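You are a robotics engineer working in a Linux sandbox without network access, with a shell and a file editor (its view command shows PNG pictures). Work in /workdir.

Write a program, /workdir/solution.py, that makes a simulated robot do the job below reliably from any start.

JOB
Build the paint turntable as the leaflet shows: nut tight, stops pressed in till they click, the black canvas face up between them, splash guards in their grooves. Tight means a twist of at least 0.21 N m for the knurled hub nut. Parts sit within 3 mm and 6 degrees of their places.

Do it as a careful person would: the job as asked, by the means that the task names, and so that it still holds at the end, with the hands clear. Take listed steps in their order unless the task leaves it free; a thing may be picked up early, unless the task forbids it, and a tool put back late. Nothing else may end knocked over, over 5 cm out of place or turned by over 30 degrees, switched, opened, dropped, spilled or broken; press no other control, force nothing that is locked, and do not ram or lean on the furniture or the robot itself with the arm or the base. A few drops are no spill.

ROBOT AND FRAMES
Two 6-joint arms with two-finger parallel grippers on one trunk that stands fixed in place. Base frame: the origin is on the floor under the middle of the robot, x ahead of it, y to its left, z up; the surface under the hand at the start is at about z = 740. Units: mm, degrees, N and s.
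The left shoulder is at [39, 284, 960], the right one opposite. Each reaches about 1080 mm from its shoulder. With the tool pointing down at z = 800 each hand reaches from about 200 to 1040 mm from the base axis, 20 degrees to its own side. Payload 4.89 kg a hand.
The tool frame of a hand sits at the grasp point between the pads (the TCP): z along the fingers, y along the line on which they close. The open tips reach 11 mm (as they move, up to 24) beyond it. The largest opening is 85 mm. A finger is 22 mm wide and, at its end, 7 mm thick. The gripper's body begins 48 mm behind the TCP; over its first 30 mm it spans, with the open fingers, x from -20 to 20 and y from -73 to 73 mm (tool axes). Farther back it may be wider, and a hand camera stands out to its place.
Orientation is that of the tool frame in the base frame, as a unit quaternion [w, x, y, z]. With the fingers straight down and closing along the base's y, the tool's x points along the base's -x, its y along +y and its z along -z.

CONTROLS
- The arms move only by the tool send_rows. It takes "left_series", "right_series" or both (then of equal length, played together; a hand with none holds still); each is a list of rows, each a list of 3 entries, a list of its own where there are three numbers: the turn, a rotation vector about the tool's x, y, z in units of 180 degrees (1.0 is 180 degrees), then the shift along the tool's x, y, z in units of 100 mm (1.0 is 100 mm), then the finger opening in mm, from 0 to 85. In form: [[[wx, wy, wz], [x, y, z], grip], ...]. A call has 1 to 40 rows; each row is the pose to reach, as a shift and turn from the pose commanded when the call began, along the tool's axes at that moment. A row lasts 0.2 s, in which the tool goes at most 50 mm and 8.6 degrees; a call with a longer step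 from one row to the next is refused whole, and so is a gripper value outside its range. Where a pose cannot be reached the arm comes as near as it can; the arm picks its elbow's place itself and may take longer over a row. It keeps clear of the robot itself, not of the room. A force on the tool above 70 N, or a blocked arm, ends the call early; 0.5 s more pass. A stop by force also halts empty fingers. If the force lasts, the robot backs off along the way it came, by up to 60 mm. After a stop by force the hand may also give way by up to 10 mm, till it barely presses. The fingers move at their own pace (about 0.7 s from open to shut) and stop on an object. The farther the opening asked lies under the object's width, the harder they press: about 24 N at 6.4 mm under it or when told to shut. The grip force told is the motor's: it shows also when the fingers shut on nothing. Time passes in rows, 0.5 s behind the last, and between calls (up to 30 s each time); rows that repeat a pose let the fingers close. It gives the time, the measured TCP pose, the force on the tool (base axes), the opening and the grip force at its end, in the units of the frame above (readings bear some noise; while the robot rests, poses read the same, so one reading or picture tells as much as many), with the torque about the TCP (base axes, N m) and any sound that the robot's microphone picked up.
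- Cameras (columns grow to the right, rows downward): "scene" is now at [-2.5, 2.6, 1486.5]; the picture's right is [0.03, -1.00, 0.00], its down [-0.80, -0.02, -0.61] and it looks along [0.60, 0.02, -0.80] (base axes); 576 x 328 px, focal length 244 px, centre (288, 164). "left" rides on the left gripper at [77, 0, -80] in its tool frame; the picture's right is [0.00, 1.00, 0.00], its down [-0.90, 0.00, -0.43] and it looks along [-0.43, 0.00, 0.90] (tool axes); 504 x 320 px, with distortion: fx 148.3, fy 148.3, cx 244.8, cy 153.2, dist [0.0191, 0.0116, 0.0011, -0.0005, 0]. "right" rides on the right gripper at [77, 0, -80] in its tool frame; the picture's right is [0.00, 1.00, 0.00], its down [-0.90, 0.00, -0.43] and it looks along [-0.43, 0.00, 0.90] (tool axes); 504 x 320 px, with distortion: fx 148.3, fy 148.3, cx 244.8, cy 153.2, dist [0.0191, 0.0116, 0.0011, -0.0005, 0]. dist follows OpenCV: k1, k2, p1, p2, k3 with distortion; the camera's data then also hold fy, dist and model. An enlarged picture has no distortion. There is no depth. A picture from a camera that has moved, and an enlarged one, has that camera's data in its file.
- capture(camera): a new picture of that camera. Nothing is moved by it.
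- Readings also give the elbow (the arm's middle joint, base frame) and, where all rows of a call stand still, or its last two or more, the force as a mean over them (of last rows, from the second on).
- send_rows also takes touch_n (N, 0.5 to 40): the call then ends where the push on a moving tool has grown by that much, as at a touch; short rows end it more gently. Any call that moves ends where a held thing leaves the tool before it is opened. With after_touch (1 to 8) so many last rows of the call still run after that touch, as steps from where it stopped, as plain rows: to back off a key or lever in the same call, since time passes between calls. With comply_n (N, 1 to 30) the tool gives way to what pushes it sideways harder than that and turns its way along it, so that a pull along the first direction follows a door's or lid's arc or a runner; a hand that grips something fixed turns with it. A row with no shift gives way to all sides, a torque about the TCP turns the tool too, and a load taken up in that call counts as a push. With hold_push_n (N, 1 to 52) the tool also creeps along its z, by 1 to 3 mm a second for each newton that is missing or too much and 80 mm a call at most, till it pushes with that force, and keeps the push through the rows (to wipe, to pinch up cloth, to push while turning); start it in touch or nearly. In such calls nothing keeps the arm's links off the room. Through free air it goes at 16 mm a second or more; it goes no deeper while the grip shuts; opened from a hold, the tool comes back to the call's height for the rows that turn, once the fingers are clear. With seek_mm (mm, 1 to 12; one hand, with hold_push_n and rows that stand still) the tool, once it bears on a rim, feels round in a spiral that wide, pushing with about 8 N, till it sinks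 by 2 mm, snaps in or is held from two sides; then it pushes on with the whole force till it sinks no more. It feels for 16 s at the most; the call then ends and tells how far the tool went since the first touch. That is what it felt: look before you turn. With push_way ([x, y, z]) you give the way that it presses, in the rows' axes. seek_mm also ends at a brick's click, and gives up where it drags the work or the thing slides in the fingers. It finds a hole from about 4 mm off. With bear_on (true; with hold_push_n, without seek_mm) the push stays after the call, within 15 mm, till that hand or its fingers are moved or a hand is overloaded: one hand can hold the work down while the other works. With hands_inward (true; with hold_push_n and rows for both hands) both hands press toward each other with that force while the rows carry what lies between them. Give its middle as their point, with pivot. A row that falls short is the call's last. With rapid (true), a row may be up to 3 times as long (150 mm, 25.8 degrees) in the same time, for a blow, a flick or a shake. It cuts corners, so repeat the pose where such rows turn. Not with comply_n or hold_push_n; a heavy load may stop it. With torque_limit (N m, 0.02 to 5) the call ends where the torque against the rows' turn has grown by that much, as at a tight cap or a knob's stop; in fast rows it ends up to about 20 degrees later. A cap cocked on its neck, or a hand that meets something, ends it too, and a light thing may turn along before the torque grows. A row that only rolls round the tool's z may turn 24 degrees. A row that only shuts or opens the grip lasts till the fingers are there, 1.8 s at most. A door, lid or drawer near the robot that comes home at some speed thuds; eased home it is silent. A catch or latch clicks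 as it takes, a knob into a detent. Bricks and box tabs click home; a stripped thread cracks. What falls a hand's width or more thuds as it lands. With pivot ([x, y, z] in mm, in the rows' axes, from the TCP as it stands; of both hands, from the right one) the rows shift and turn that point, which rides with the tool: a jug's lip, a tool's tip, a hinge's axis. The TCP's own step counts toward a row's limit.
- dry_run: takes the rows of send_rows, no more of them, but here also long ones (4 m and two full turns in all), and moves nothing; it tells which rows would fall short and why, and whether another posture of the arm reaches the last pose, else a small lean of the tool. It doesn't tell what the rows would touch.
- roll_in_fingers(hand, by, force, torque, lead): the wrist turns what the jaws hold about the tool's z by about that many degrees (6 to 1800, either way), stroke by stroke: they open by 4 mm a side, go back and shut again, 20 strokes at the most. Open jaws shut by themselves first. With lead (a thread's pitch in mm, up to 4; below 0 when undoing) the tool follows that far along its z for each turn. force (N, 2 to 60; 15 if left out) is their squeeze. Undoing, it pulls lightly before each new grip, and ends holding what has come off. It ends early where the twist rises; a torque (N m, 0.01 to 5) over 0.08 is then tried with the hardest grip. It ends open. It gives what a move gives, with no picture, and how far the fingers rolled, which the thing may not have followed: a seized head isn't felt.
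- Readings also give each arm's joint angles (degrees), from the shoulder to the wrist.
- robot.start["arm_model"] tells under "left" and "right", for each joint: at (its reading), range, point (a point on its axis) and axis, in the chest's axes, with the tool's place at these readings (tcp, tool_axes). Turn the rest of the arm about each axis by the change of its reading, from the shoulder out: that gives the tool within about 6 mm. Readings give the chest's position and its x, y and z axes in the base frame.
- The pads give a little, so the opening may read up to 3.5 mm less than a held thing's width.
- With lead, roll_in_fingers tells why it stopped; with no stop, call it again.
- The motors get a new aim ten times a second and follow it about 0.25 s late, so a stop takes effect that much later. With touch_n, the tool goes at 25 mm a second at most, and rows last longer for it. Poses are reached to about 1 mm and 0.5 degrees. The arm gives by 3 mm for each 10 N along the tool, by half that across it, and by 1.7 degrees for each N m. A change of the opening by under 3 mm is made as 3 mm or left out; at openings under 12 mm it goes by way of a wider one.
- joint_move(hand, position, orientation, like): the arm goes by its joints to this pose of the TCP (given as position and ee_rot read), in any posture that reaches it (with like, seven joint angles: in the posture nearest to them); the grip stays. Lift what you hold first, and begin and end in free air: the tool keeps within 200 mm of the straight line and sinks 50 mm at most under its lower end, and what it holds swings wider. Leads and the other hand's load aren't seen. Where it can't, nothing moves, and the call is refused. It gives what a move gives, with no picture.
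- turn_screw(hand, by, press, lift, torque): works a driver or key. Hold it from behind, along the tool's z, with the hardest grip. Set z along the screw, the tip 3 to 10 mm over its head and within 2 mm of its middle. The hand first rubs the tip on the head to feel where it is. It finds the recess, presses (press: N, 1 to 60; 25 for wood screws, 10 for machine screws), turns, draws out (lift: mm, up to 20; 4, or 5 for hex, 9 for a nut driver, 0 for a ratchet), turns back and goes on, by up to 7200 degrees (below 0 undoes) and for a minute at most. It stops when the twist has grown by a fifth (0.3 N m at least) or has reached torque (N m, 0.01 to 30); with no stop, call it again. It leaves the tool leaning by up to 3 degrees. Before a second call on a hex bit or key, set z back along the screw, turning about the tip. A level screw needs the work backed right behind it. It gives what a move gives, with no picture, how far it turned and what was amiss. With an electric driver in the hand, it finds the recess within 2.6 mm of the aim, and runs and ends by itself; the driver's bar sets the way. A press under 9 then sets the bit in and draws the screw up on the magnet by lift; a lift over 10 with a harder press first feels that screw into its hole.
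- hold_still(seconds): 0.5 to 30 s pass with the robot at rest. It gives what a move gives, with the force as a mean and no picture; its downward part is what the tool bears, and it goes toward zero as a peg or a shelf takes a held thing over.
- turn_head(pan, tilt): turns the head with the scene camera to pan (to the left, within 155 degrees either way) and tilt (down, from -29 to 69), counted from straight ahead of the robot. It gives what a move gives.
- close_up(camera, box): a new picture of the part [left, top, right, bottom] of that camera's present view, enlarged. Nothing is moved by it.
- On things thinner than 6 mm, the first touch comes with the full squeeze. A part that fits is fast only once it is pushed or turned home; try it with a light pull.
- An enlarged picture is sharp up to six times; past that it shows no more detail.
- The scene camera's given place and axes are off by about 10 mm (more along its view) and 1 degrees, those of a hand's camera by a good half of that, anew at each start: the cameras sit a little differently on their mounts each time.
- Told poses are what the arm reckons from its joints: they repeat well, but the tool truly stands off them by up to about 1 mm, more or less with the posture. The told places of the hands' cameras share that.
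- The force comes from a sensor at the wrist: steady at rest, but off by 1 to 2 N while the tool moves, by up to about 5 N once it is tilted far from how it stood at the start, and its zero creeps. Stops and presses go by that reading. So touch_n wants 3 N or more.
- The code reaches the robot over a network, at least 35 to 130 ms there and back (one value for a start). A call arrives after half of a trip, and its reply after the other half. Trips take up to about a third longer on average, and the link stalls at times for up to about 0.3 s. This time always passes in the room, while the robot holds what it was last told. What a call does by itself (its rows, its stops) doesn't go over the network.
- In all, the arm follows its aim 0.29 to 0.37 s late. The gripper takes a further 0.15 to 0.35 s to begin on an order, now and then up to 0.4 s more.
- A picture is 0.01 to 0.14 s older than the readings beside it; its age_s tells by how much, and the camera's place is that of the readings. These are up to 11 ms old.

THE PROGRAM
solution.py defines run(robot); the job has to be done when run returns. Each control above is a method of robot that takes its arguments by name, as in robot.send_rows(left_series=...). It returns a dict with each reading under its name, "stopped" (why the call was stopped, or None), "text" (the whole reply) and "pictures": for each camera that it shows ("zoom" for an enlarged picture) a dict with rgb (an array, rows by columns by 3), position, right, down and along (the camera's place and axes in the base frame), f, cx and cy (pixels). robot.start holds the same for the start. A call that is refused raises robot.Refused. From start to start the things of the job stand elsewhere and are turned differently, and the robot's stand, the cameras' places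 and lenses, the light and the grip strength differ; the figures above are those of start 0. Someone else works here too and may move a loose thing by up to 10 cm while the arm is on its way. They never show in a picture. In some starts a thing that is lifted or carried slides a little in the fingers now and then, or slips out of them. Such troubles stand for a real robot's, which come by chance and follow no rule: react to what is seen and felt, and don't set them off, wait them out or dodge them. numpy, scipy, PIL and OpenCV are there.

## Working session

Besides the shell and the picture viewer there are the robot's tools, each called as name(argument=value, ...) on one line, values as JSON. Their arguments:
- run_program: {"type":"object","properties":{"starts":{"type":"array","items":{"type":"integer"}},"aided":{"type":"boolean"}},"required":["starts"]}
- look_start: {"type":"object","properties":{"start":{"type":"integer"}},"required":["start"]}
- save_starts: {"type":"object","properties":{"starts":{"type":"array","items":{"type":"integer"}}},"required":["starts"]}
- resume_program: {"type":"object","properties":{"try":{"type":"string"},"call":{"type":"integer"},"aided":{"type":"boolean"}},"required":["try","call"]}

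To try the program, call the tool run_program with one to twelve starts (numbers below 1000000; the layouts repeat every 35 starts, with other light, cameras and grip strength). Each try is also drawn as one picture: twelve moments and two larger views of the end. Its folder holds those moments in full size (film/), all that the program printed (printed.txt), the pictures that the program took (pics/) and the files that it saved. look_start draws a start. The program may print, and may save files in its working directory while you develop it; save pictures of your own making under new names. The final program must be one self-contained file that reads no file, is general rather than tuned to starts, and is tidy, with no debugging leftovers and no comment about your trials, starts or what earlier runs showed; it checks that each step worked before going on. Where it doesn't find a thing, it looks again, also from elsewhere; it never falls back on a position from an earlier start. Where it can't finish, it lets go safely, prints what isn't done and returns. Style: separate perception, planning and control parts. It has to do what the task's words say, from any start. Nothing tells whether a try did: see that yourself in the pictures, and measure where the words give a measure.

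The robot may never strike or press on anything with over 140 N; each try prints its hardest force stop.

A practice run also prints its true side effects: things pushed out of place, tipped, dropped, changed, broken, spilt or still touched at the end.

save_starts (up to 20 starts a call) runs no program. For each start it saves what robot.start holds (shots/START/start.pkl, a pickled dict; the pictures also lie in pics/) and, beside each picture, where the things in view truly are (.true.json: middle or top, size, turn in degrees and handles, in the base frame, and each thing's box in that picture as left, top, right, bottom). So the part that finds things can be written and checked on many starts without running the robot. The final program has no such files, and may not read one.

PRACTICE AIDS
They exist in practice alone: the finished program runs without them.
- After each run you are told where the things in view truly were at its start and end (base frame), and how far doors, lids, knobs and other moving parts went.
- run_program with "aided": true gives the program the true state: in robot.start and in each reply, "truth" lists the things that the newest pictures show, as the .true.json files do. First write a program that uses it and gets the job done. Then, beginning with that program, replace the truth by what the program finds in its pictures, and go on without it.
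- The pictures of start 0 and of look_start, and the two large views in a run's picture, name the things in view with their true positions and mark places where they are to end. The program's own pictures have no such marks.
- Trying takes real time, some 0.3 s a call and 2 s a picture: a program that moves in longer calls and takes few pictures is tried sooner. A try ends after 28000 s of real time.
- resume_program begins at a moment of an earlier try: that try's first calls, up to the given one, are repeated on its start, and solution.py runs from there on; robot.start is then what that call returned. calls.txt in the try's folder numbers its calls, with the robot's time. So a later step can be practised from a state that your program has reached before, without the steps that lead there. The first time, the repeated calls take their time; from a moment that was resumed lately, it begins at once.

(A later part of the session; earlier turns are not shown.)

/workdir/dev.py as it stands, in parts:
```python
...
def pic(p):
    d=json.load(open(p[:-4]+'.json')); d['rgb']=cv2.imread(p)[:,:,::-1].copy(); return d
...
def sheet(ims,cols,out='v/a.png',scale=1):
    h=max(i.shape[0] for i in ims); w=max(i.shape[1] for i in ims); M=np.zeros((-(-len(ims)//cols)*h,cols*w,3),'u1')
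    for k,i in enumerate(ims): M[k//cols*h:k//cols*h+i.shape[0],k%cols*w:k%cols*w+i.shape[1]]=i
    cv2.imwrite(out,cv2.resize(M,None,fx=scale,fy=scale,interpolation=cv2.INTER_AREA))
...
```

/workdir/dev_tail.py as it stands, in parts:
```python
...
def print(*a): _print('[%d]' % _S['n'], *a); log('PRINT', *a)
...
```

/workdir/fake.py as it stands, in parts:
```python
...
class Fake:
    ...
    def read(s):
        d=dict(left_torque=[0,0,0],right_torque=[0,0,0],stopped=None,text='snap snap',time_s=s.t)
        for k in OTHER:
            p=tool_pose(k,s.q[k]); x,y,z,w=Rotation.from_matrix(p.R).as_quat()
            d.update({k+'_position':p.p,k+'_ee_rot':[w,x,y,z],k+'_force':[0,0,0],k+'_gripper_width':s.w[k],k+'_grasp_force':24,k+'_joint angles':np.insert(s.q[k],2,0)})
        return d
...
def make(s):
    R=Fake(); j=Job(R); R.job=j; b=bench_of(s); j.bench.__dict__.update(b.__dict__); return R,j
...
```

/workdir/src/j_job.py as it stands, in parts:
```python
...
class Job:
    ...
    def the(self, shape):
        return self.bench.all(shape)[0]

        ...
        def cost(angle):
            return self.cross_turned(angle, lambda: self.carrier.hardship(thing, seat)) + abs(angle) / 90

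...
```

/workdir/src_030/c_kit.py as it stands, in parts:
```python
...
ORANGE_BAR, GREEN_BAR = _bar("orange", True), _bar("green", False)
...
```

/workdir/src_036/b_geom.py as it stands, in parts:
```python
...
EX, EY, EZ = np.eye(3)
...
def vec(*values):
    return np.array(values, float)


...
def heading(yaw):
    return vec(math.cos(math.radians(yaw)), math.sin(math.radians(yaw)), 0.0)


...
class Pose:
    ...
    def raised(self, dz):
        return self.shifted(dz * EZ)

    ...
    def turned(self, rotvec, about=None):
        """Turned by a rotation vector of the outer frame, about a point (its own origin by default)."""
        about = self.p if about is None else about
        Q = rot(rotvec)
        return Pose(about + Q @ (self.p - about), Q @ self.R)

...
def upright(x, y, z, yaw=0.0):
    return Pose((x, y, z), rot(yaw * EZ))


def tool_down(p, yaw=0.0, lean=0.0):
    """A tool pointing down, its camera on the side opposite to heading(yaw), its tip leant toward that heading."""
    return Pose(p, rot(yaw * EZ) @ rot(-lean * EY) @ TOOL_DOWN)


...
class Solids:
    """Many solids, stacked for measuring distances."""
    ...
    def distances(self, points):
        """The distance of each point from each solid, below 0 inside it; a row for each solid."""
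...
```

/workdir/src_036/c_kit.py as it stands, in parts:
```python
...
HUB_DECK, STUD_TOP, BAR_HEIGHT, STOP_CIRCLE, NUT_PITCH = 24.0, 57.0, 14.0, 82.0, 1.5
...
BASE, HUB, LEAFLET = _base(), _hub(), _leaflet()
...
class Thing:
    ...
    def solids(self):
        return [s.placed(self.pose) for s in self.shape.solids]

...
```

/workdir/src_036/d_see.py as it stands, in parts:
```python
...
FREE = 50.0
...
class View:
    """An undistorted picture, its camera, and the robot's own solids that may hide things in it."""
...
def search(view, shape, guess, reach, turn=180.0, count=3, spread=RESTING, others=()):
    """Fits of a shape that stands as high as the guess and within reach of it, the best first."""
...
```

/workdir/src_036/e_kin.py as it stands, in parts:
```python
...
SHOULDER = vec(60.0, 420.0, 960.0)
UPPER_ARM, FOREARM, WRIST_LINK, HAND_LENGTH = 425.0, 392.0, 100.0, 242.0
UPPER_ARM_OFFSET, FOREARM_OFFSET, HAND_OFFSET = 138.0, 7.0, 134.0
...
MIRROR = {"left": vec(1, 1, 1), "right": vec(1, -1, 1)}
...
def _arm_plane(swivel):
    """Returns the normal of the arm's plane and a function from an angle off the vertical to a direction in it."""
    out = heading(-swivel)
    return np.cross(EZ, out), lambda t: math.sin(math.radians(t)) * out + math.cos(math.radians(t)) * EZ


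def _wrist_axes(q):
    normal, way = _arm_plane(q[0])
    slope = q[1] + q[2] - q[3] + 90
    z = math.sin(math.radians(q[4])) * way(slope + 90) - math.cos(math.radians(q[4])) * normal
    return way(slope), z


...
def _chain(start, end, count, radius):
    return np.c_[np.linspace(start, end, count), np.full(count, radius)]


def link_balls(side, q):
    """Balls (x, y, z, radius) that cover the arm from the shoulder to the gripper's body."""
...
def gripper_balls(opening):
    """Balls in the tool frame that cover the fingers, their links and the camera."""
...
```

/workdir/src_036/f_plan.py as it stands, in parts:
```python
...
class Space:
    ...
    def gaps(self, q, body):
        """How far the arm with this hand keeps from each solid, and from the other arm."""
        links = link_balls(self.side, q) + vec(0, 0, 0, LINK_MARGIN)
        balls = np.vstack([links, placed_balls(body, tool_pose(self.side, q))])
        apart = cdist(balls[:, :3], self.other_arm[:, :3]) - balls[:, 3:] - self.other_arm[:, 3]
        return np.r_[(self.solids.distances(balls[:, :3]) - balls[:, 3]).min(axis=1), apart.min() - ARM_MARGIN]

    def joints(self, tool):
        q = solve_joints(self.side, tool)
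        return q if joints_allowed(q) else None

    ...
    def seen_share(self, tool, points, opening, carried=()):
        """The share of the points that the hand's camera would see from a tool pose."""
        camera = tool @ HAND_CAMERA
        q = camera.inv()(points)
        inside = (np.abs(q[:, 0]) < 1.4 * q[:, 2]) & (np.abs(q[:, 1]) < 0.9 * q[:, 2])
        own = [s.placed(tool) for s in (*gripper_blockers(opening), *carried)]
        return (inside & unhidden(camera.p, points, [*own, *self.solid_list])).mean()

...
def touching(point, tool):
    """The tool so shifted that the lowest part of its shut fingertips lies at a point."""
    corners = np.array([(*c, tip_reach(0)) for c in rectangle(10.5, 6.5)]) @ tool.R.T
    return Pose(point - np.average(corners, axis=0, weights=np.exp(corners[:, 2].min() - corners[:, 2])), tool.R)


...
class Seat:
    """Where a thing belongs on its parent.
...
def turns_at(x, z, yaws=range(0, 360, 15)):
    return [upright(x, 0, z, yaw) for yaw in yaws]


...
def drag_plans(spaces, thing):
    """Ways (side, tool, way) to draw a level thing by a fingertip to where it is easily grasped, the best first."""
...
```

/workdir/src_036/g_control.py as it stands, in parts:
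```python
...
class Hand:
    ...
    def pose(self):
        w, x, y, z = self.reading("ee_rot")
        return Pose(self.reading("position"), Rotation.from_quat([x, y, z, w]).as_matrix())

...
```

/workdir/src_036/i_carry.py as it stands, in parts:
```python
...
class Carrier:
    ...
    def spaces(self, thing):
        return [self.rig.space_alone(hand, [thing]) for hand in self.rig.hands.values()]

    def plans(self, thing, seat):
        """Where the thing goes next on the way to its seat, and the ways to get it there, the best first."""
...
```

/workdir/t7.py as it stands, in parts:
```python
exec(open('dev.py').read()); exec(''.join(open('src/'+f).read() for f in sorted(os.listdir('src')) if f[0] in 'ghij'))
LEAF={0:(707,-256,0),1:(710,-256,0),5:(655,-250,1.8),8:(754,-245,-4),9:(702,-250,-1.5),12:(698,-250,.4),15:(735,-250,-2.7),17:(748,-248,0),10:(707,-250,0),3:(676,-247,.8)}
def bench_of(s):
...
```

```bash
cd /workdir; cat > t58.py <<'E'
exec(open('fake.py').read().split("\nif __name__=='__main__':\n  for s in")[0])
R,j=make(24); b=j.bench
for f in (j.first_washer,j.bearing,j.hub,j.orange_arm): f()
g=j.the(GREEN_BAR); print(g.pose.p,b.leaflet.pose.p)
sp=j.carrier.spaces(g)
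seat=Seat(j.the(ORANGE_BAR),turns_at(0,0,(90,270)),20)
print(len(j.carrier.plans(g,seat)[1]))
P=drag_plans(sp,g); print(len(P))
shut=gripper_balls(0)
for s in sp:
  for x in (-92,-70,-50,-20,20,50,92):
    spot=g.pose(vec(x,0,BAR_HEIGHT))
    n=0;reach=0
    for yaw in range(-180,180,30):
      for axis in range(0,360,10):
        for lean in (10,20,30,38,45,52,60,68):
          t=touching(spot,tool_down(EZ,yaw).turned(lean*heading(axis)))
          if s.joints(t) is not None:
            reach+=1
            c=s.cost(t,shut)
            if c<math.inf: n+=1; last=(yaw,axis,lean,round(c,1))
    print(s.side,x,reach,n,last if n else '')
E
time python3 t58.py
```

```text
[1054. -226.  740.] [ 657. -202.  740.]
0
0
left -92 0 0 
left -70 0 0 
left -50 0 0 
left -20 0 0 
left 20 0 0 
left 50 0 0 
left 92 0 0 
right -92 1528 0 
right -70 1300 0 
right -50 1061 0 
right -20 834 0 
right 20 484 0 
right 50 235 0 
right 92 0 0 
real	0m17.458s
user	0m17.490s
sys	0m0.060s
```

```bash
cd /workdir; cat > t58.py <<'E'
exec(open('fake.py').read().split("\nif __name__=='__main__':\n  for s in")[0])
R,j=make(24); b=j.bench
for f in (j.first_washer,j.bearing,j.hub,j.orange_arm): f()
g=j.the(GREEN_BAR); print(g.pose.p,b.leaflet.pose.p)
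sp=j.carrier.spaces(g)
shut=gripper_balls(0)
s=sp[1]
for x in (-96,-92,-70,-50,-20):
    spot=g.pose(vec(x,0,BAR_HEIGHT)); L=[]
    for yaw in range(-180,180,30):
      for axis in range(0,360,10):
        for lean in (10,20,30,38,45,52,60,68):
          t=touching(spot,tool_down(EZ,yaw).turned(lean*heading(axis)))
          q=s.joints(t)
          if q is not None:
            gp=s.gaps(q,shut); k=gp.argmin(); L.append((round(gp.min(),1),yaw,axis,lean,[(i,round(gp[i])) for i in np.where(gp<0)[0]],q.round()))
    L.sort(key=lambda l:-l[0]); print(x)
    for l in L[:4]: print('   ',l)
for i,so in enumerate(s.solid_list):
    if i<6 or i>len(s.solid_list)-4 or np.linalg.norm(so.half)>200: print(i,so.pose.p,so.half)
E
time python3 t58.py; ls runs/037_start24 runs/037_start24/pics
```

```text
[1054. -226.  740.] [ 657. -202.  740.]
-96
    (np.float64(1.1), -150, 200, 45, [], array([ 15.,  78.,  29., 112., 135., 162.]))
    (np.float64(1.1), 30, 200, 45, [], array([ 15.,  78.,  29., 112., 135., -18.]))
    (np.float64(1.0), -150, 200, 52, [], array([ 16.,  80.,  28., 113., 142., 163.]))
    (np.float64(1.0), 30, 200, 52, [], array([ 16.,  80.,  28., 113., 142., -17.]))
-92
    (np.float64(-3.0), -150, 200, 52, [(np.int64(2), -3)], array([ 16.,  81.,  25., 111., 142., 163.]))
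    (np.float64(-3.0), 30, 200, 52, [(np.int64(2), -3)], array([ 16.,  81.,  25., 111., 142., -17.]))
    (np.float64(-3.3), 0, 210, 52, [(np.int64(2), -3)], array([ 16.,  78.,  34., 130., 140.,   7.]))
    (np.float64(-3.8), -150, 200, 45, [(np.int64(2), -4), (np.int64(3), -3)], array([ 15.,  79.,  26., 111., 135., 162.]))
-70
    (np.float64(-6.4), -120, 210, 52, [(np.int64(2), -6), (np.int64(3), -4), (np.int64(12), -2)], array([ 15.,  81.,  29., 128., 140., 127.]))
    (np.float64(-6.4), 60, 210, 52, [(np.int64(2), -6), (np.int64(3), -4), (np.int64(12), -2)], array([ 15.,  81.,  29., 128., 140., -53.]))
    (np.float64(-8.8), -120, 210, 45, [(np.int64(2), -9), (np.int64(3), -6), (np.int64(12), -4)], array([ 14.,  79.,  29., 124., 133., 128.]))
    (np.float64(-8.8), 60, 210, 45, [(np.int64(2), -9), (np.int64(3), -6), (np.int64(12), -4)], array([ 14.,  79.,  29., 124., 133., -52.]))
-50
    (np.float64(-21.4), -150, 220, 45, [(np.int64(2), -21), (np.int64(3), -18), (np.int64(12), -17)], array([ 13.,  82.,  25., 131., 129., 155.]))
    (np.float64(-21.4), -150, 220, 52, [(np.int64(2), -21), (np.int64(3), -9), (np.int64(11), -8), (np.int64(12), -17)], array([ 15.,  84.,  25., 138., 135., 152.]))
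    (np.float64(-21.4), 30, 220, 45, [(np.int64(2), -21), (np.int64(3), -18), (np.int64(12), -17)], array([ 13.,  82.,  25., 131., 129., -25.]))
    (np.float64(-21.4), 30, 220, 52, [(np.int64(2), -21), (np.int64(3), -9), (np.int64(11), -8), (np.int64(12), -17)], array([ 15.,  84.,  25., 138., 135., -28.]))
-20
    (np.float64(-40.7), -150, 230, 45, [(np.int64(2), -41), (np.int64(3), -28), (np.int64(12), -36)], array([ 12.,  85.,  21., 137., 124., 152.]))
    (np.float64(-40.7), 30, 230, 45, [(np.int64(2), -41), (np.int64(3), -28), (np.int64(12), -36)], array([ 12.,  85.,  21., 137., 124., -28.]))
    (np.float64(-43.7), -150, 230, 52, [(np.int64(2), -44), (np.int64(3), -19), (np.int64(11), -28), (np.int64(12), -39)], array([ 13.,  86.,  22., 146., 129., 149.]))
    (np.float64(-43.7), 30, 230, 52, [(np.int64(2), -44), (np.int64(3), -19), (np.int64(11), -28), (np.int64(12), -39)], array([ 13.,  86.,  22., 146., 129., -31.]))
0 [1075.    0.  690.] [ 925. 1500.   50.]
1 [  0.   0. 750.] [138. 138. 750.]
2 [ 657.   -340.57  838.67] [216. 156.  78.]
3 [ 657.  -577.   877.5] [215.  225.  137.5]
4 [ 657.  -617.   877.5] [320.  185.  137.5]
5 [655.  -10.  748.5] [134.  134.    8.5]
12 [ 657.   -277.91  874.12] [211.7 151.5   1.5]
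54 [975.  70. 760.] [33. 72. 20.]
55 [1230.  -499.5  837.5] [245.  202.5  97.5]
56 [1265.  -479.5  837.5] [210.  222.5  97.5]
runs/037_start24:
calls.txt
film
film.png
pics
printed.txt
solution.py

runs/037_start24/pics:
000_left.json
000_left.png
000_right.json
000_right.png
000_scene.json
000_scene.png
008_scene.json
008_scene.png
009_zoom.json
009_zoom.png
012_zoom.json
012_zoom.png
015_zoom.json
015_zoom.png
017_zoom.json
017_zoom.png
020_zoom.json
020_zoom.png
022_zoom.json
022_zoom.png
025_zoom.json
025_zoom.png
030_zoom.json
030_zoom.png
033_zoom.json
033_zoom.png
035_zoom.json
035_zoom.png
038_zoom.json
038_zoom.png
040_zoom.json
040_zoom.png
045_zoom.json
045_zoom.png
048_zoom.json
048_zoom.png
051_zoom.json
051_zoom.png
054_zoom.json
054_zoom.png
057_zoom.json
057_zoom.png
063_zoom.json
063_zoom.png
065_zoom.json
065_zoom.png
073_zoom.json
073_zoom.png
076_zoom.json
076_zoom.png
082_zoom.json
082_zoom.png
084_zoom.json
084_zoom.png
092_zoom.json
092_zoom.png
094_zoom.json
094_zoom.png
101_zoom.json
101_zoom.png
103_zoom.json
103_zoom.png
109_zoom.json
109_zoom.png
112_zoom.json
112_zoom.png
118_zoom.json
118_zoom.png
120_zoom.json
120_zoom.png
125_zoom.json
125_zoom.png
real	0m13.972s
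user	0m14.068s
sys	0m0.060s
```

look_start(start=24)

```text
time_s: 0.0
left_position: [665.3, 248.1, 1008.7]
left_ee_rot: [0.001, 0.0, 1.0, -0.001]
left_force: [0.0, 0.0, 0.0]
left_torque: [0.0, 0.0, 0.0]
left_gripper_width: 85.1
left_grasp_force: 0.0
left_joint angles: [3.5, 19.0, 0.0, 87.5, 106.6, 89.9, 3.5]
left_elbow: [198.0, 405.0, 1361.9]
right_position: [523.6, -199.5, 1054.2]
right_ee_rot: [-0.001, 0.0, 1.0, 0.0]
right_force: [0.0, 0.0, 0.0]
right_torque: [0.0, 0.0, 0.0]
right_gripper_width: 85.1
right_grasp_force: 0.0
right_joint angles: [10.3, 1.9, 0.0, 101.2, 103.0, 90.0, 10.4]
right_elbow: [72.2, -410.7, 1385.0]
chest position: [-0.2, 0.1, 959.8]
chest axes: [[1.0, -0.0004, 0.0], [0.0004, 1.0, 0.0], [0.0, 0.0, 1.0]]
head pan, tilt: [-10.2, 53.6]
pictures: runs/039_start24/pics/000_scene.png, runs/039_start24/pics/000_right.png, runs/039_start24/pics/000_left.png
```

View /workdir/runs/037_start24/film.png

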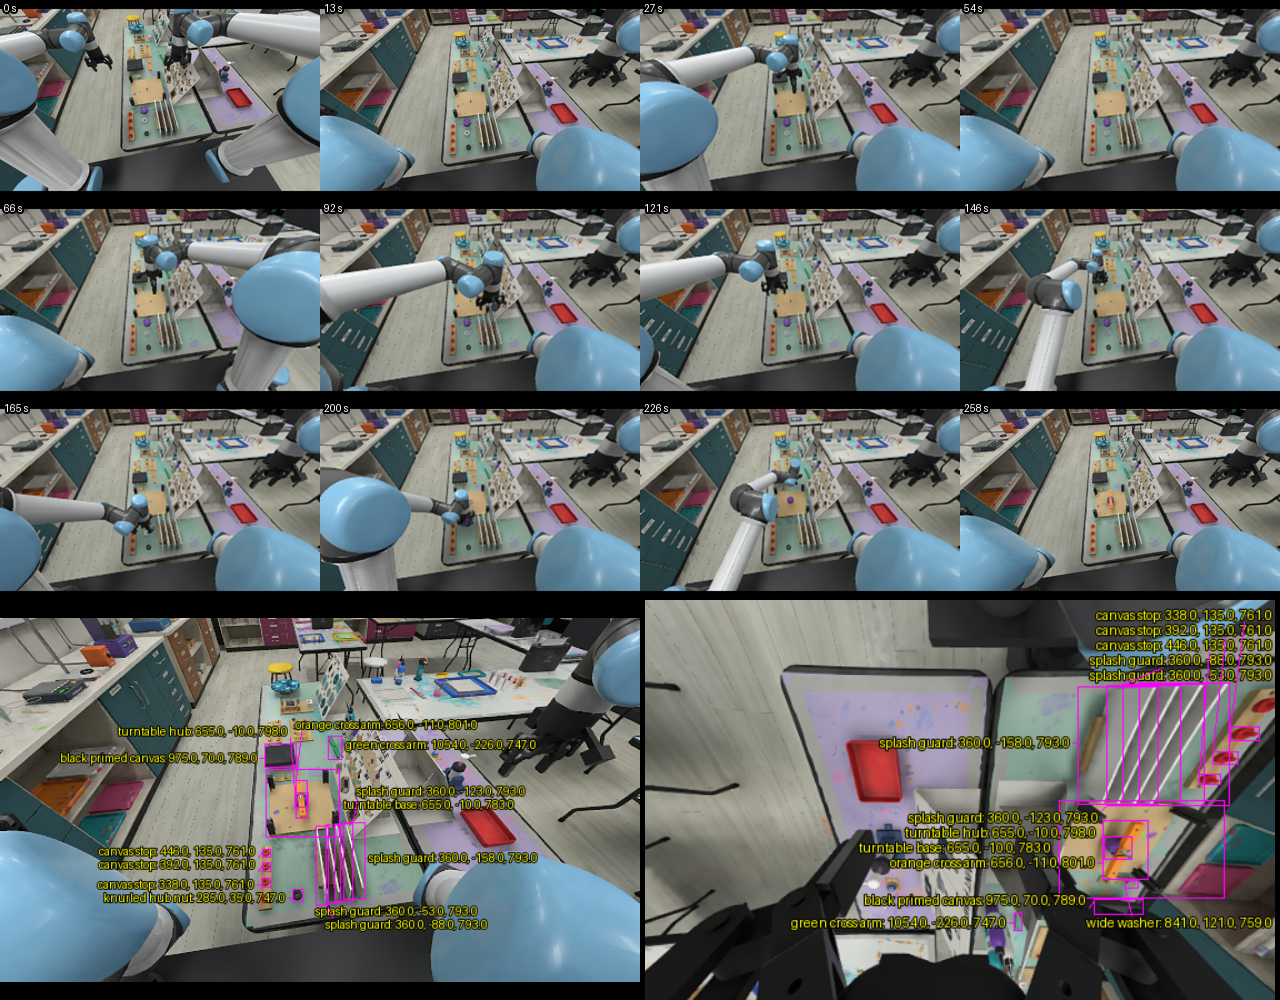

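```bash
cd /workdir; cat > t59.py <<'E'
exec(open('t7.py').read().split("\nif __name__")[0])
v=View(pic('runs/037_start24/pics/025_zoom.png'))
f=max(search(v,LEAFLET,upright(657,-202,740),70,8,3,vec(FREE,FREE,2,.7,.7,FREE),[]),key=lambda f:f.merit); print(f.pose.p,f.pose.yaw,f.merit)
ims=[cv2.imread(f'runs/037_start24/pics/{n}_zoom.png') for n in ('009','025','033','035')]
sheet(ims,2,'v/a.png',1.0)
E
python3 t59.py
```

```text
[ 672.27 -191.77  738.68] -0.20529299528116868 0.9672501155786212
```

```bash
cd /workdir; sed -i 's/^LEAF={0:/LEAF={24:(722,-242,0),0:/' t7.py; cat > t58.py <<'E'
exec(open('fake.py').read().split("\nif __name__=='__main__':\n  for s in")[0])
R,j=make(24); b=j.bench
g=j.the(GREEN_BAR); print(g.pose.p,b.leaflet.pose.p)
sp=j.carrier.spaces(g)
shut=gripper_balls(0)
s=sp[1]
for x,y in ((-97,8),(-95,6),(-92,0)):
    spot=g.pose(vec(x,y,BAR_HEIGHT)); L=[]
    for yaw in range(-120,121,60):
      for axis in range(150,260,4):
        for lean in range(30,80,3):
          t=touching(spot,tool_down(EZ,yaw).turned(lean*heading(axis)))
          q=s.joints(t)
          if q is not None:
            gp=s.gaps(q,shut); k=gp.argmin(); L.append((round(float(gp.min()),1),yaw,axis,lean,[(int(i),round(gp[i])) for i in np.where(gp<5)[0]],q.round()))
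    L.sort(key=lambda l:-l[0]); print(x)
    for l in L[:8]: print('   ',l)
E
time python3 t58.py
```

```text
[1054. -226.  740.] [ 672. -192.  740.]
-97
    (0.6, -60, 206, 54, [(2, 1), (3, 2)], array([ 17.,  79.,  33., 124., 143.,  70.]))
    (0.6, 120, 206, 54, [(2, 1), (3, 2)], array([  17.,   79.,   33.,  124.,  143., -110.]))
    (0.3, -60, 206, 51, [(2, 0), (3, 2), (12, 5)], array([ 16.,  78.,  33., 123., 140.,  70.]))
    (0.3, 120, 206, 51, [(2, 0), (3, 2), (12, 5)], array([  16.,   78.,   33.,  123.,  140., -110.]))
    (-0.2, -120, 206, 57, [(2, 0), (3, 3), (11, 5), (12, 4)], array([ 17.,  79.,  34., 127., 146., 130.]))
    (-0.2, 60, 206, 57, [(2, 0), (3, 3), (11, 5), (12, 4)], array([ 17.,  79.,  34., 127., 146., -50.]))
    (-0.2, 120, 206, 57, [(2, 0), (3, 2), (11, 4), (12, 4)], array([  17.,   80.,   32.,  126.,  146., -110.]))
    (-0.3, -120, 206, 54, [(2, 0), (3, 4), (12, 4)], array([ 17.,  78.,  35., 125., 143., 130.]))
-95
    (-1.3, -60, 206, 51, [(2, -1), (3, 0), (12, 3)], array([ 16.,  78.,  33., 123., 140.,  70.]))
    (-1.3, 120, 206, 51, [(2, -1), (3, 0), (12, 3)], array([  16.,   78.,   33.,  123.,  140., -110.]))
    (-1.5, -60, 206, 54, [(2, -2), (3, 0), (12, 3)], array([ 16.,  79.,  32., 124., 143.,  70.]))
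    (-1.5, 120, 206, 54, [(2, -2), (3, 0), (12, 3)], array([  16.,   79.,   32.,  124.,  143., -110.]))
    (-1.8, -120, 206, 57, [(2, -2), (3, 1), (11, 4), (12, 3)], array([ 17.,  79.,  34., 127., 146., 130.]))
    (-1.8, 60, 206, 57, [(2, -2), (3, 1), (11, 4), (12, 3)], array([ 17.,  79.,  34., 127., 146., -50.]))
    (-1.9, -120, 206, 54, [(2, -2), (3, 2), (12, 3)], array([ 16.,  78.,  34., 125., 143., 130.]))
    (-1.9, 60, 206, 54, [(2, -2), (3, 2), (12, 3)], array([ 16.,  78.,  34., 125., 143., -50.]))
-92
    (-5.5, -60, 206, 54, [(2, -6), (3, -4), (12, -1)], array([ 16.,  79.,  32., 125., 143.,  69.]))
    (-5.5, 120, 206, 54, [(2, -6), (3, -4), (12, -1)], array([  16.,   79.,   32.,  125.,  143., -111.]))
    (-6.0, -60, 206, 57, [(0, 0), (2, -6), (3, -4), (11, 3), (12, -1)], array([ 17.,  81.,  31., 126., 146.,  69.]))
    (-6.0, 120, 206, 57, [(2, -6), (3, -4), (11, 3), (12, -1)], array([  17.,   81.,   31.,  126.,  146., -111.]))
    (-6.2, -60, 206, 51, [(2, -6), (3, -4), (12, -2)], array([ 15.,  78.,  32., 123., 140.,  70.]))
    (-6.2, 120, 206, 51, [(2, -6), (3, -4), (12, -2)], array([  15.,   78.,   32.,  123.,  140., -110.]))
    (-6.8, -120, 206, 57, [(2, -7), (3, -2), (11, 3), (12, -2)], array([ 17.,  80.,  33., 127., 146., 129.]))
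    (-6.8, 60, 206, 57, [(2, -7), (3, -2), (11, 3), (12, -2)], array([ 17.,  80.,  33., 127., 146., -51.]))
real	0m5.032s
user	0m5.134s
sys	0m0.068s
```

View /workdir/v/a.png

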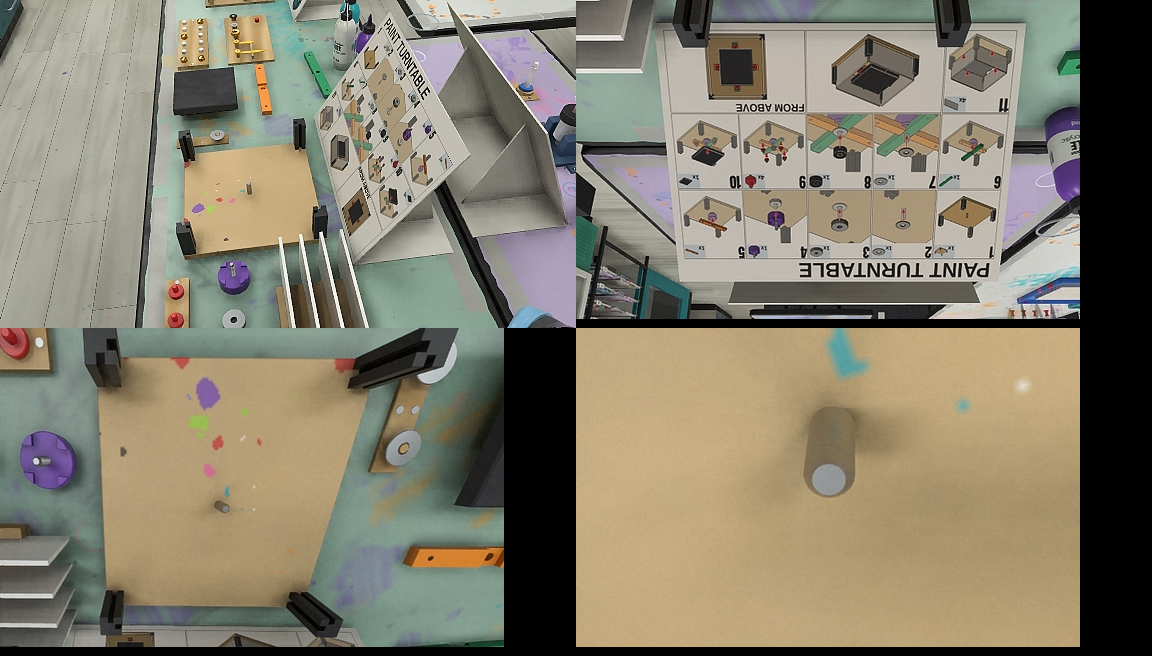

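```bash
cd /workdir; cat > t58.py <<'E'
exec(open('fake.py').read().split("\nif __name__=='__main__':\n  for s in")[0])
R,j=make(24); b=j.bench
g=j.the(GREEN_BAR); print(g.pose.p,b.leaflet.pose.p)
sp=j.carrier.spaces(g)
shut=gripper_balls(0)
s=sp[1]
def caps(side,q):
    normal, way = _arm_plane(q[0]); a, z = _wrist_axes(q)
    upper = SHOULDER - UPPER_ARM_OFFSET * normal
    elbow = SHOULDER - FOREARM_OFFSET * normal + UPPER_ARM * way(q[1])
    w1 = elbow + FOREARM * way(q[1] + q[2]); w2 = w1 - 127 * normal; w3 = w2 + WRIST_LINK * a
    d=dict(upper=_chain(upper,upper+400*way(q[1]),30,50.),elbow=_chain(elbow-20*normal,elbow-140*normal,12,55.),fore=_chain(elbow+10*way(q[1]+q[2]),w1,40,38.),w1=_chain(w1+20*normal,w2,12,40.),w2=_chain(w2-10*a,w3+10*a,10,40.),w3=_chain(w3-20*z,w3+100*z,10,40.))
    for v in d.values(): v[:,:3]*=MIRROR[side]
    return d
board=Solids(b.leaflet.solids())
for x,y in ((-96,6),(-92,0)):
    spot=g.pose(vec(x,y,BAR_HEIGHT)); L=[]
    for yaw in range(-120,121,60):
      for axis in range(150,260,5):
        for lean in (38,45,52,58):
          t=touching(spot,tool_down(EZ,yaw).turned(lean*heading(axis)))
          q=s.joints(t)
          if q is not None:
            gp=s.gaps(q,shut); lb=link_balls('right',q); k=(board.distances(lb[:,:3])[0]-lb[:,3]).argmin()
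            L.append((round(float(gp.min()),1),yaw,axis,lean,int(k),{n:round((board.distances(v[:,:3])[0]-v[:,3]).min()) for n,v in caps('right',q).items()},round(float(s.seen_share(t.raised(35),g.pose(GREEN_BAR.spots),0)),2)))
    L.sort(key=lambda l:-l[0]); print(x)
    for l in L[:10]: print('   ',l)
E
time python3 t58.py; cat src/g_control.py
```

```text
[1054. -226.  740.] [ 672. -192.  740.]
-96
    (-0.1, -120, 205, 52, 24, {'upper': 121, 'elbow': 21, 'fore': 22, 'w1': 20, 'w2': 140, 'w3': 85}, 0.83)
    (-0.1, 60, 205, 52, 24, {'upper': 121, 'elbow': 21, 'fore': 22, 'w1': 20, 'w2': 140, 'w3': 85}, 0.03)
    (-0.9, -120, 205, 58, 9, {'upper': 121, 'elbow': 20, 'fore': 20, 'w1': 21, 'w2': 140, 'w3': 86}, 0.78)
    (-0.9, 60, 205, 58, 9, {'upper': 121, 'elbow': 20, 'fore': 20, 'w1': 21, 'w2': 140, 'w3': 86}, 0.03)
    (-1.7, -60, 205, 52, 9, {'upper': 119, 'elbow': 19, 'fore': 19, 'w1': 21, 'w2': 141, 'w3': 87}, 1.0)
    (-1.7, 120, 205, 52, 9, {'upper': 119, 'elbow': 19, 'fore': 19, 'w1': 21, 'w2': 141, 'w3': 87}, 0.83)
    (-3.0, -60, 205, 45, 24, {'upper': 117, 'elbow': 19, 'fore': 20, 'w1': 17, 'w2': 138, 'w3': 84}, 1.0)
    (-3.0, -60, 205, 58, 9, {'upper': 119, 'elbow': 17, 'fore': 18, 'w1': 22, 'w2': 141, 'w3': 88}, 1.0)
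    (-3.0, 120, 205, 45, 24, {'upper': 117, 'elbow': 19, 'fore': 20, 'w1': 17, 'w2': 138, 'w3': 84}, 0.86)
    (-3.0, 120, 205, 58, 9, {'upper': 119, 'elbow': 17, 'fore': 18, 'w1': 22, 'w2': 141, 'w3': 88}, 0.81)
-92
    (-5.0, -120, 205, 52, 24, {'upper': 117, 'elbow': 16, 'fore': 17, 'w1': 15, 'w2': 135, 'w3': 81}, 0.81)
    (-5.0, 60, 205, 52, 24, {'upper': 117, 'elbow': 16, 'fore': 17, 'w1': 15, 'w2': 135, 'w3': 81}, 0.03)
    (-5.5, -120, 205, 58, 9, {'upper': 116, 'elbow': 15, 'fore': 16, 'w1': 16, 'w2': 135, 'w3': 82}, 0.78)
    (-5.5, 60, 205, 58, 9, {'upper': 116, 'elbow': 15, 'fore': 16, 'w1': 16, 'w2': 135, 'w3': 82}, 0.03)
    (-6.4, -60, 205, 52, 9, {'upper': 115, 'elbow': 14, 'fore': 15, 'w1': 16, 'w2': 136, 'w3': 83}, 1.0)
    (-6.4, 120, 205, 52, 9, {'upper': 115, 'elbow': 14, 'fore': 15, 'w1': 16, 'w2': 136, 'w3': 83}, 0.81)
    (-7.7, -60, 205, 58, 9, {'upper': 114, 'elbow': 13, 'fore': 13, 'w1': 17, 'w2': 136, 'w3': 84}, 1.0)
    (-7.7, 120, 205, 58, 9, {'upper': 114, 'elbow': 13, 'fore': 13, 'w1': 17, 'w2': 136, 'w3': 84}, 0.75)
    (-7.8, -60, 205, 45, 24, {'upper': 113, 'elbow': 14, 'fore': 15, 'w1': 12, 'w2': 133, 'w3': 80}, 1.0)
    (-7.8, 120, 205, 45, 24, {'upper': 113, 'elbow': 14, 'fore': 15, 'w1': 12, 'w2': 133, 'w3': 80}, 0.81)
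# ======================================================================================
# Control: the hands
# ======================================================================================

GIVE = 0.3  # how far an arm yields along its tool for each newton
LIGHT_TOUCH, RUBBING_PUSH, RUBS = 1.5, 4.0, (2.0, 3.0, 3.5)


class Slipped(Setback):
    """The held thing has left the fingers."""


class Link:
    """The robot's calls and its latest readings."""

    def __init__(self, robot):
        self.robot, self.readings, self.clicks = robot, dict(robot.start), 0

    def call(self, name, **arguments):
        try:
            reply = getattr(self.robot, name)(**arguments)
        except self.robot.Refused as refusal:
            raise Setback(f"{name} was refused: {refusal}") from refusal
        self.readings.update(reply)
        self.clicks += sum(line.count("snap") for line in reply["text"].splitlines() if "heard" in line)
        return reply

    def enlarge(self, camera, lens, place, points, margin):
        """A picture from a camera at a place, enlarged to show some points with a margin in mm round them."""
        q = place.inv()(points)
        depth, size = np.maximum(q[:, 2:], 30), vec(*lens["rgb"].shape[1::-1])
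        pixels = vec(lens["cx"], lens["cy"]) + lens["f"] * q[:, :2] / depth
        pad = 1.25 * margin * lens["f"] / depth
        low, high = np.clip((pixels - pad).min(axis=0), 0, size), np.clip((pixels + pad).max(axis=0), 0, size)
        half = size / 2 * np.clip(((high - low) / size).max(), 1 / 6, 0.9)
        middle = np.clip((low + high) / 2, half + 0.01, size - half - 0.01)
        return self.call("close_up", camera=camera, box=[*map(float, middle - half), *map(float, middle + half)])[
            "pictures"]["zoom"]


def paced(path, step, turn):
    """Poses along path(t) for t up to 1, eased in and out, at most step and turn apart."""
    fine = np.linspace(0, 1, 25)
    poses = [path(t) for t in fine]
    length = np.cumsum([0, *(1e-6 + (a.gap(b) / vec(step, turn)).max() for a, b in zip(poses, poses[1:]))])
    u = np.linspace(0, 1, 1 + math.ceil(1.5 * length[-1]))[1:]
    return [path(t) for t in np.interp((3 - 2 * u) * u * u * length[-1], length, fine)]


class Hand:
    """One arm with its gripper and camera. load is the thing it holds, hold that thing's pose in the tool frame."""

    def __init__(self, link, side):
        self.link, self.side, self.lens = link, side, link.readings["pictures"][side]
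        self.grip, self.mount, self.brightness = 85.0, Pose(), None
        self.load = self.hold = self.empty_below = None

    def reading(self, name):
        return self.link.readings[f"{self.side}_{name}"]

    @property
    def pose(self):
        w, x, y, z = self.reading("ee_rot")
        return Pose(self.reading("position"), Rotation.from_quat([x, y, z, w]).as_matrix())

    @property
    def joints(self):
        read = np.delete(self.reading("joint angles"), 2)
        solved = solve_joints(self.side, self.pose, near_roll=read[5])
        return solved if solved is not None and np.abs(solved - read).max() < 8 else read

    @property
    def width(self):
        return float(np.clip(self.reading("gripper_width"), 0, 85))

    def balls(self):
        """Balls in the tool frame that cover the gripper, as it is and as it is told to be, and its load."""
        if self.load:
            return hand_balls(round(self.width), self.load.shape, self.hold)
        return np.vstack([gripper_balls(opening) for opening in {round(self.width), round(self.grip)}])

    def rows(self, poses):
        here = self.pose.inv()
        return [[(rotvec_of(d.R) / 180).tolist(), (d.p / 100).tolist(), float(self.grip)]
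                for d in (here @ pose for pose in poses)]

    def play(self, poses, **options):
        """Moves through the poses, a row each. Tells whether a touch that was asked for ended the move."""
        while poses:
            here = self.pose
            count = next((k for k, pose in enumerate(poses[:40]) if here.gap(pose)[1] > 165), 40)
            if np.any(here.gap(poses[0]) > vec(49, 8.4)):
                poses, count = paced(lambda t: here.toward(poses[0], t), 20, 4) + poses[1:], 1
            reply = self.link.call("send_rows", **{f"{self.side}_series": self.rows(poses[:count])}, **options)
            stopped = reply["stopped"] or ""
            if self.load:
                self.load.pose = self.pose @ self.hold
            if self.load and ("left the tool" in stopped or self.width < self.empty_below):
                self.load = None
                raise Slipped(f"what the {self.side} hand held slipped out")
            if "as much as was asked" in stopped:
                return True
            if stopped and "left the tool" not in stopped:
                raise Setback(stopped)
            poses = poses[len(poses[:count]) - bool(stopped):]
        return False

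    def legs(self, poses, step, turn):
        ends = [self.pose, *poses]
        return [p for a, b in zip(ends, poses) for p in paced(functools.partial(a.toward, b), step, turn)]

    def go(self, *poses, step=30.0, turn=6.0):
        """Moves in straight lines."""
        self.play(self.legs(poses, step, turn))

    def sweep(self, stations, step, turn):
        """Moves by way of some joint angles."""
        poses = []
        for a, b in zip([self.joints, *stations], stations):
            poses += paced(lambda t: tool_pose(self.side, a + t * (b - a)), step, turn)
        self.play(poses)

    def settle(self, pose, within_mm=0.55, within_degrees=0.35):
        """Moves to a pose nearby and corrects what the arm fell short of it."""
        for _ in range(3):
            if np.all(self.pose.gap(pose) < vec(within_mm, within_degrees)):
                return
            self.go(pose)
        if np.any(self.pose.gap(pose) > vec(3, 2)):
            raise NoWay(f"the {self.side} hand does not get to {pose.p.round()}")

    def feel(self, pose, force, step=4.0):
        """Moves toward a pose till something pushes back; gives the way that was left, 0 without a touch."""
        here = self.pose
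        count = 1 + int(max(here.gap(pose) / vec(step, 4.0)))
        touched = self.play([here.toward(pose, (k + 1) / count) for k in range(count)], touch_n=force)
        return max(0.0, (pose.p - self.pose.p) @ unit(pose.p - here.p)) if touched else 0.0

    def thread_down(self, tool, heights, enough, force):
        """Sinks through some heights over a tool pose, going on from wherever a lead-in pushes the hand.

        Tells whether it got down to the height that is enough.
        """
        floor, height = tool.p[2], math.inf
        for _ in range(10):
            touched = self.play([tool.at_height(floor + h) for h in heights if h < height - 0.5], touch_n=force)
            tool, last, height = self.pose, height, self.pose.p[2] - floor
            if not touched or height < enough or height > last - 0.6:
                break
        return height < enough

    def force_at_rest(self):
        self.link.call("hold_still", seconds=0.5)
        return np.array(self.reading("force"))

    def dip(self, depth, axes):
        """Dips the held thing into a snug seat, rubbing it about on the rim till it drops in; tells whether it did.

        Rubbing may also ease the push by turning the thing in the fingers, so it is then tried a little deeper.
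        """
        def push_after(poses):
            self.play(poses)
            return self.force_at_rest() - free

        free = self.force_at_rest()
        push = push_after(self.legs([self.pose.raised(-depth)], 2.0, 4.0))
        if push[2] < LIGHT_TOUCH:
            return True
        figure = [axes @ vec(0.7 * math.sin(t), math.sin(4 * t), 0) for t in np.linspace(0, 2 * math.pi, 33)]
        for reach in RUBS:
            eased = self.pose.raised(GIVE * max(0.0, push[2] - RUBBING_PUSH))
            push = push_after([*(eased.shifted(reach * way) for way in figure), self.pose])
            if push[2] < LIGHT_TOUCH:
                deeper = self.pose.shifted(GIVE * flat(push)).raised(-depth)
                return push_after(self.legs([deeper], 2.0, 4.0))[2] < 1.6 * LIGHT_TOUCH
        return False

    def jaws(self, opening):
        self.grip = opening
        self.play([self.pose])

    def seize(self, thing, grasp):
        """Shuts the fingers on a thing; tells whether they hold it."""
        self.jaws(grasp.shut)
        short = (thing.pose @ grasp.tool).inv()(self.pose.p) * vec(1, 0, 1)
        if abs(self.width - grasp.width) < (grasp.width - grasp.shut) / 2 and self.reading("grasp_force") > 5:
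            self.load, self.hold = thing, grasp.lifted.inv().shifted(-short)
            self.empty_below, thing.parent = (grasp.width + grasp.shut) / 2, None
        return bool(self.load)

    def let_go(self, opening):
        self.load = None
        self.jaws(opening)

    def screw(self, travel, pitch, twist):
        """Turns what lies between the fingers down its thread; tells whether the twist was reached near its end."""
        turned, expected = 0.0, 360 * travel / pitch
        for _ in range(12):
            more = float(np.clip(expected + 240 - turned, 360, 1800))
            reply = self.link.call("roll_in_fingers", hand=self.side, by=more, force=15, torque=twist, lead=pitch)
            self.grip, turned = self.width, turned + reply["fingers rolled"]
            if "torque asked" in (reply["stopped"] or "") and turned > expected - 480:
                return True
            if turned > expected + 1080:
                break
        return False

    def blockers(self):
        return [s.placed(self.pose) for s in gripper_blockers(self.width)]

    def look(self, points, margin):
        picture = self.link.enlarge(self.side, self.lens, self.pose @ HAND_CAMERA @ self.mount, points, margin)
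        return View(picture, self.mount, self.blockers(), self.brightness)


class Rig:
    """Both hands, moving among the things on the bench."""

    def __init__(self, robot):
        self.link, self.bench = Link(robot), Bench()
        self.hands = {side: Hand(self.link, side) for side in OTHER}

    def other(self, hand):
        return self.hands[OTHER[hand.side]]

    def space(self, hand, without=(), other_at=None):
        """The room of a hand, with the other one where it is or, if given, at another pose."""
        other = self.other(hand)
        q = other.joints if other_at is None else solve_joints(other.side, other_at)
        other_arm = arm_balls(other.side, q, round(other.width))
        return Space(hand.side, self.bench.obstacles([hand.load, *without]), other_arm)

    def space_alone(self, hand, without=()):
        return self.space(hand, without, PARKED[OTHER[hand.side]])

    def travel(self, hand, goal):
        if np.all(hand.pose.gap(goal) < vec(2, 1)):
            return
        upside = hand.hold.R[:, 2] if hand.load else None
        stations = self.space(hand).route(hand.joints, goal, hand.balls(), upside)
        hand.sweep(stations, *((28, 4) if hand.load and hand.load.shape is CANVAS else (44, 7.8)))
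        hand.settle(goal, 2.5, 1.2)

    def park(self, hand):
        self.travel(hand, PARKED[hand.side])

    def give_room(self, hand):
        """Parks the other hand."""
        self.park(self.other(hand))

    def move_to_see(self, hand, tools, points, without=(), choice=None):
        """Moves to the best of some tool poses for a view of the points, of those to which there is a free path.

        With a choice, only so many of the first that are within reach count.
        """
        carried = [s.placed(hand.hold) for s in hand.load.shape.solids] if hand.load else []
        space = self.space(hand)
        if choice:
            tools = [tool for tool in tools if space.cost(tool, hand.balls(), 8.0) < math.inf][:choice]
        space.solid_list = self.bench.solids([hand.load, *without]) + self.other(hand).blockers()
        for _ in range(6):
            tool = space.viewpoint(tools, points, hand.balls(), hand.width if hand.load else hand.grip, carried)
            try:
                return self.travel(hand, tool)
            except NoWay:
                tools = [other for other in tools if np.any(other.gap(tool) > vec(60, 35))]
        raise NoWay(f"no free path to a viewpoint for the {hand.side} hand")

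    def play_both(self, poses):
        """Moves both hands together through their poses."""
        reply = self.link.call("send_rows", **{f"{side}_series": self.hands[side].rows(poses[side]) for side in poses})
        if reply["stopped"]:
            raise Setback(reply["stopped"])

    def press_both(self, tools, push):
        """From above, lowers both hands past their tool poses till each pushes so hard."""
        def move(depths):
            self.play_both({side: [tool.raised(-d) for d in depths] for side, tool in tools.items()})

        move([-15, -8, -4, -4, -4])
        zero = {side: hand.reading("force")[2] for side, hand in self.hands.items()}
        move([*np.arange(-3, 6.1, 1.0), 6, 6])
        for _ in range(3):
            lacking = {side: push - hand.reading("force")[2] + zero[side] for side, hand in self.hands.items()}
            if max(lacking.values()) < 3:
                break
            deeper = {side: [hand.pose.raised(-GIVE * lacking[side] * t) for t in (0.3, 0.6, 1, 1, 1)]
                      for side, hand in self.hands.items()}
            self.play_both(deeper)
        move([-4, -10, -20, -35, -35])
real	0m1.635s
user	0m1.734s
sys	0m0.068s
```

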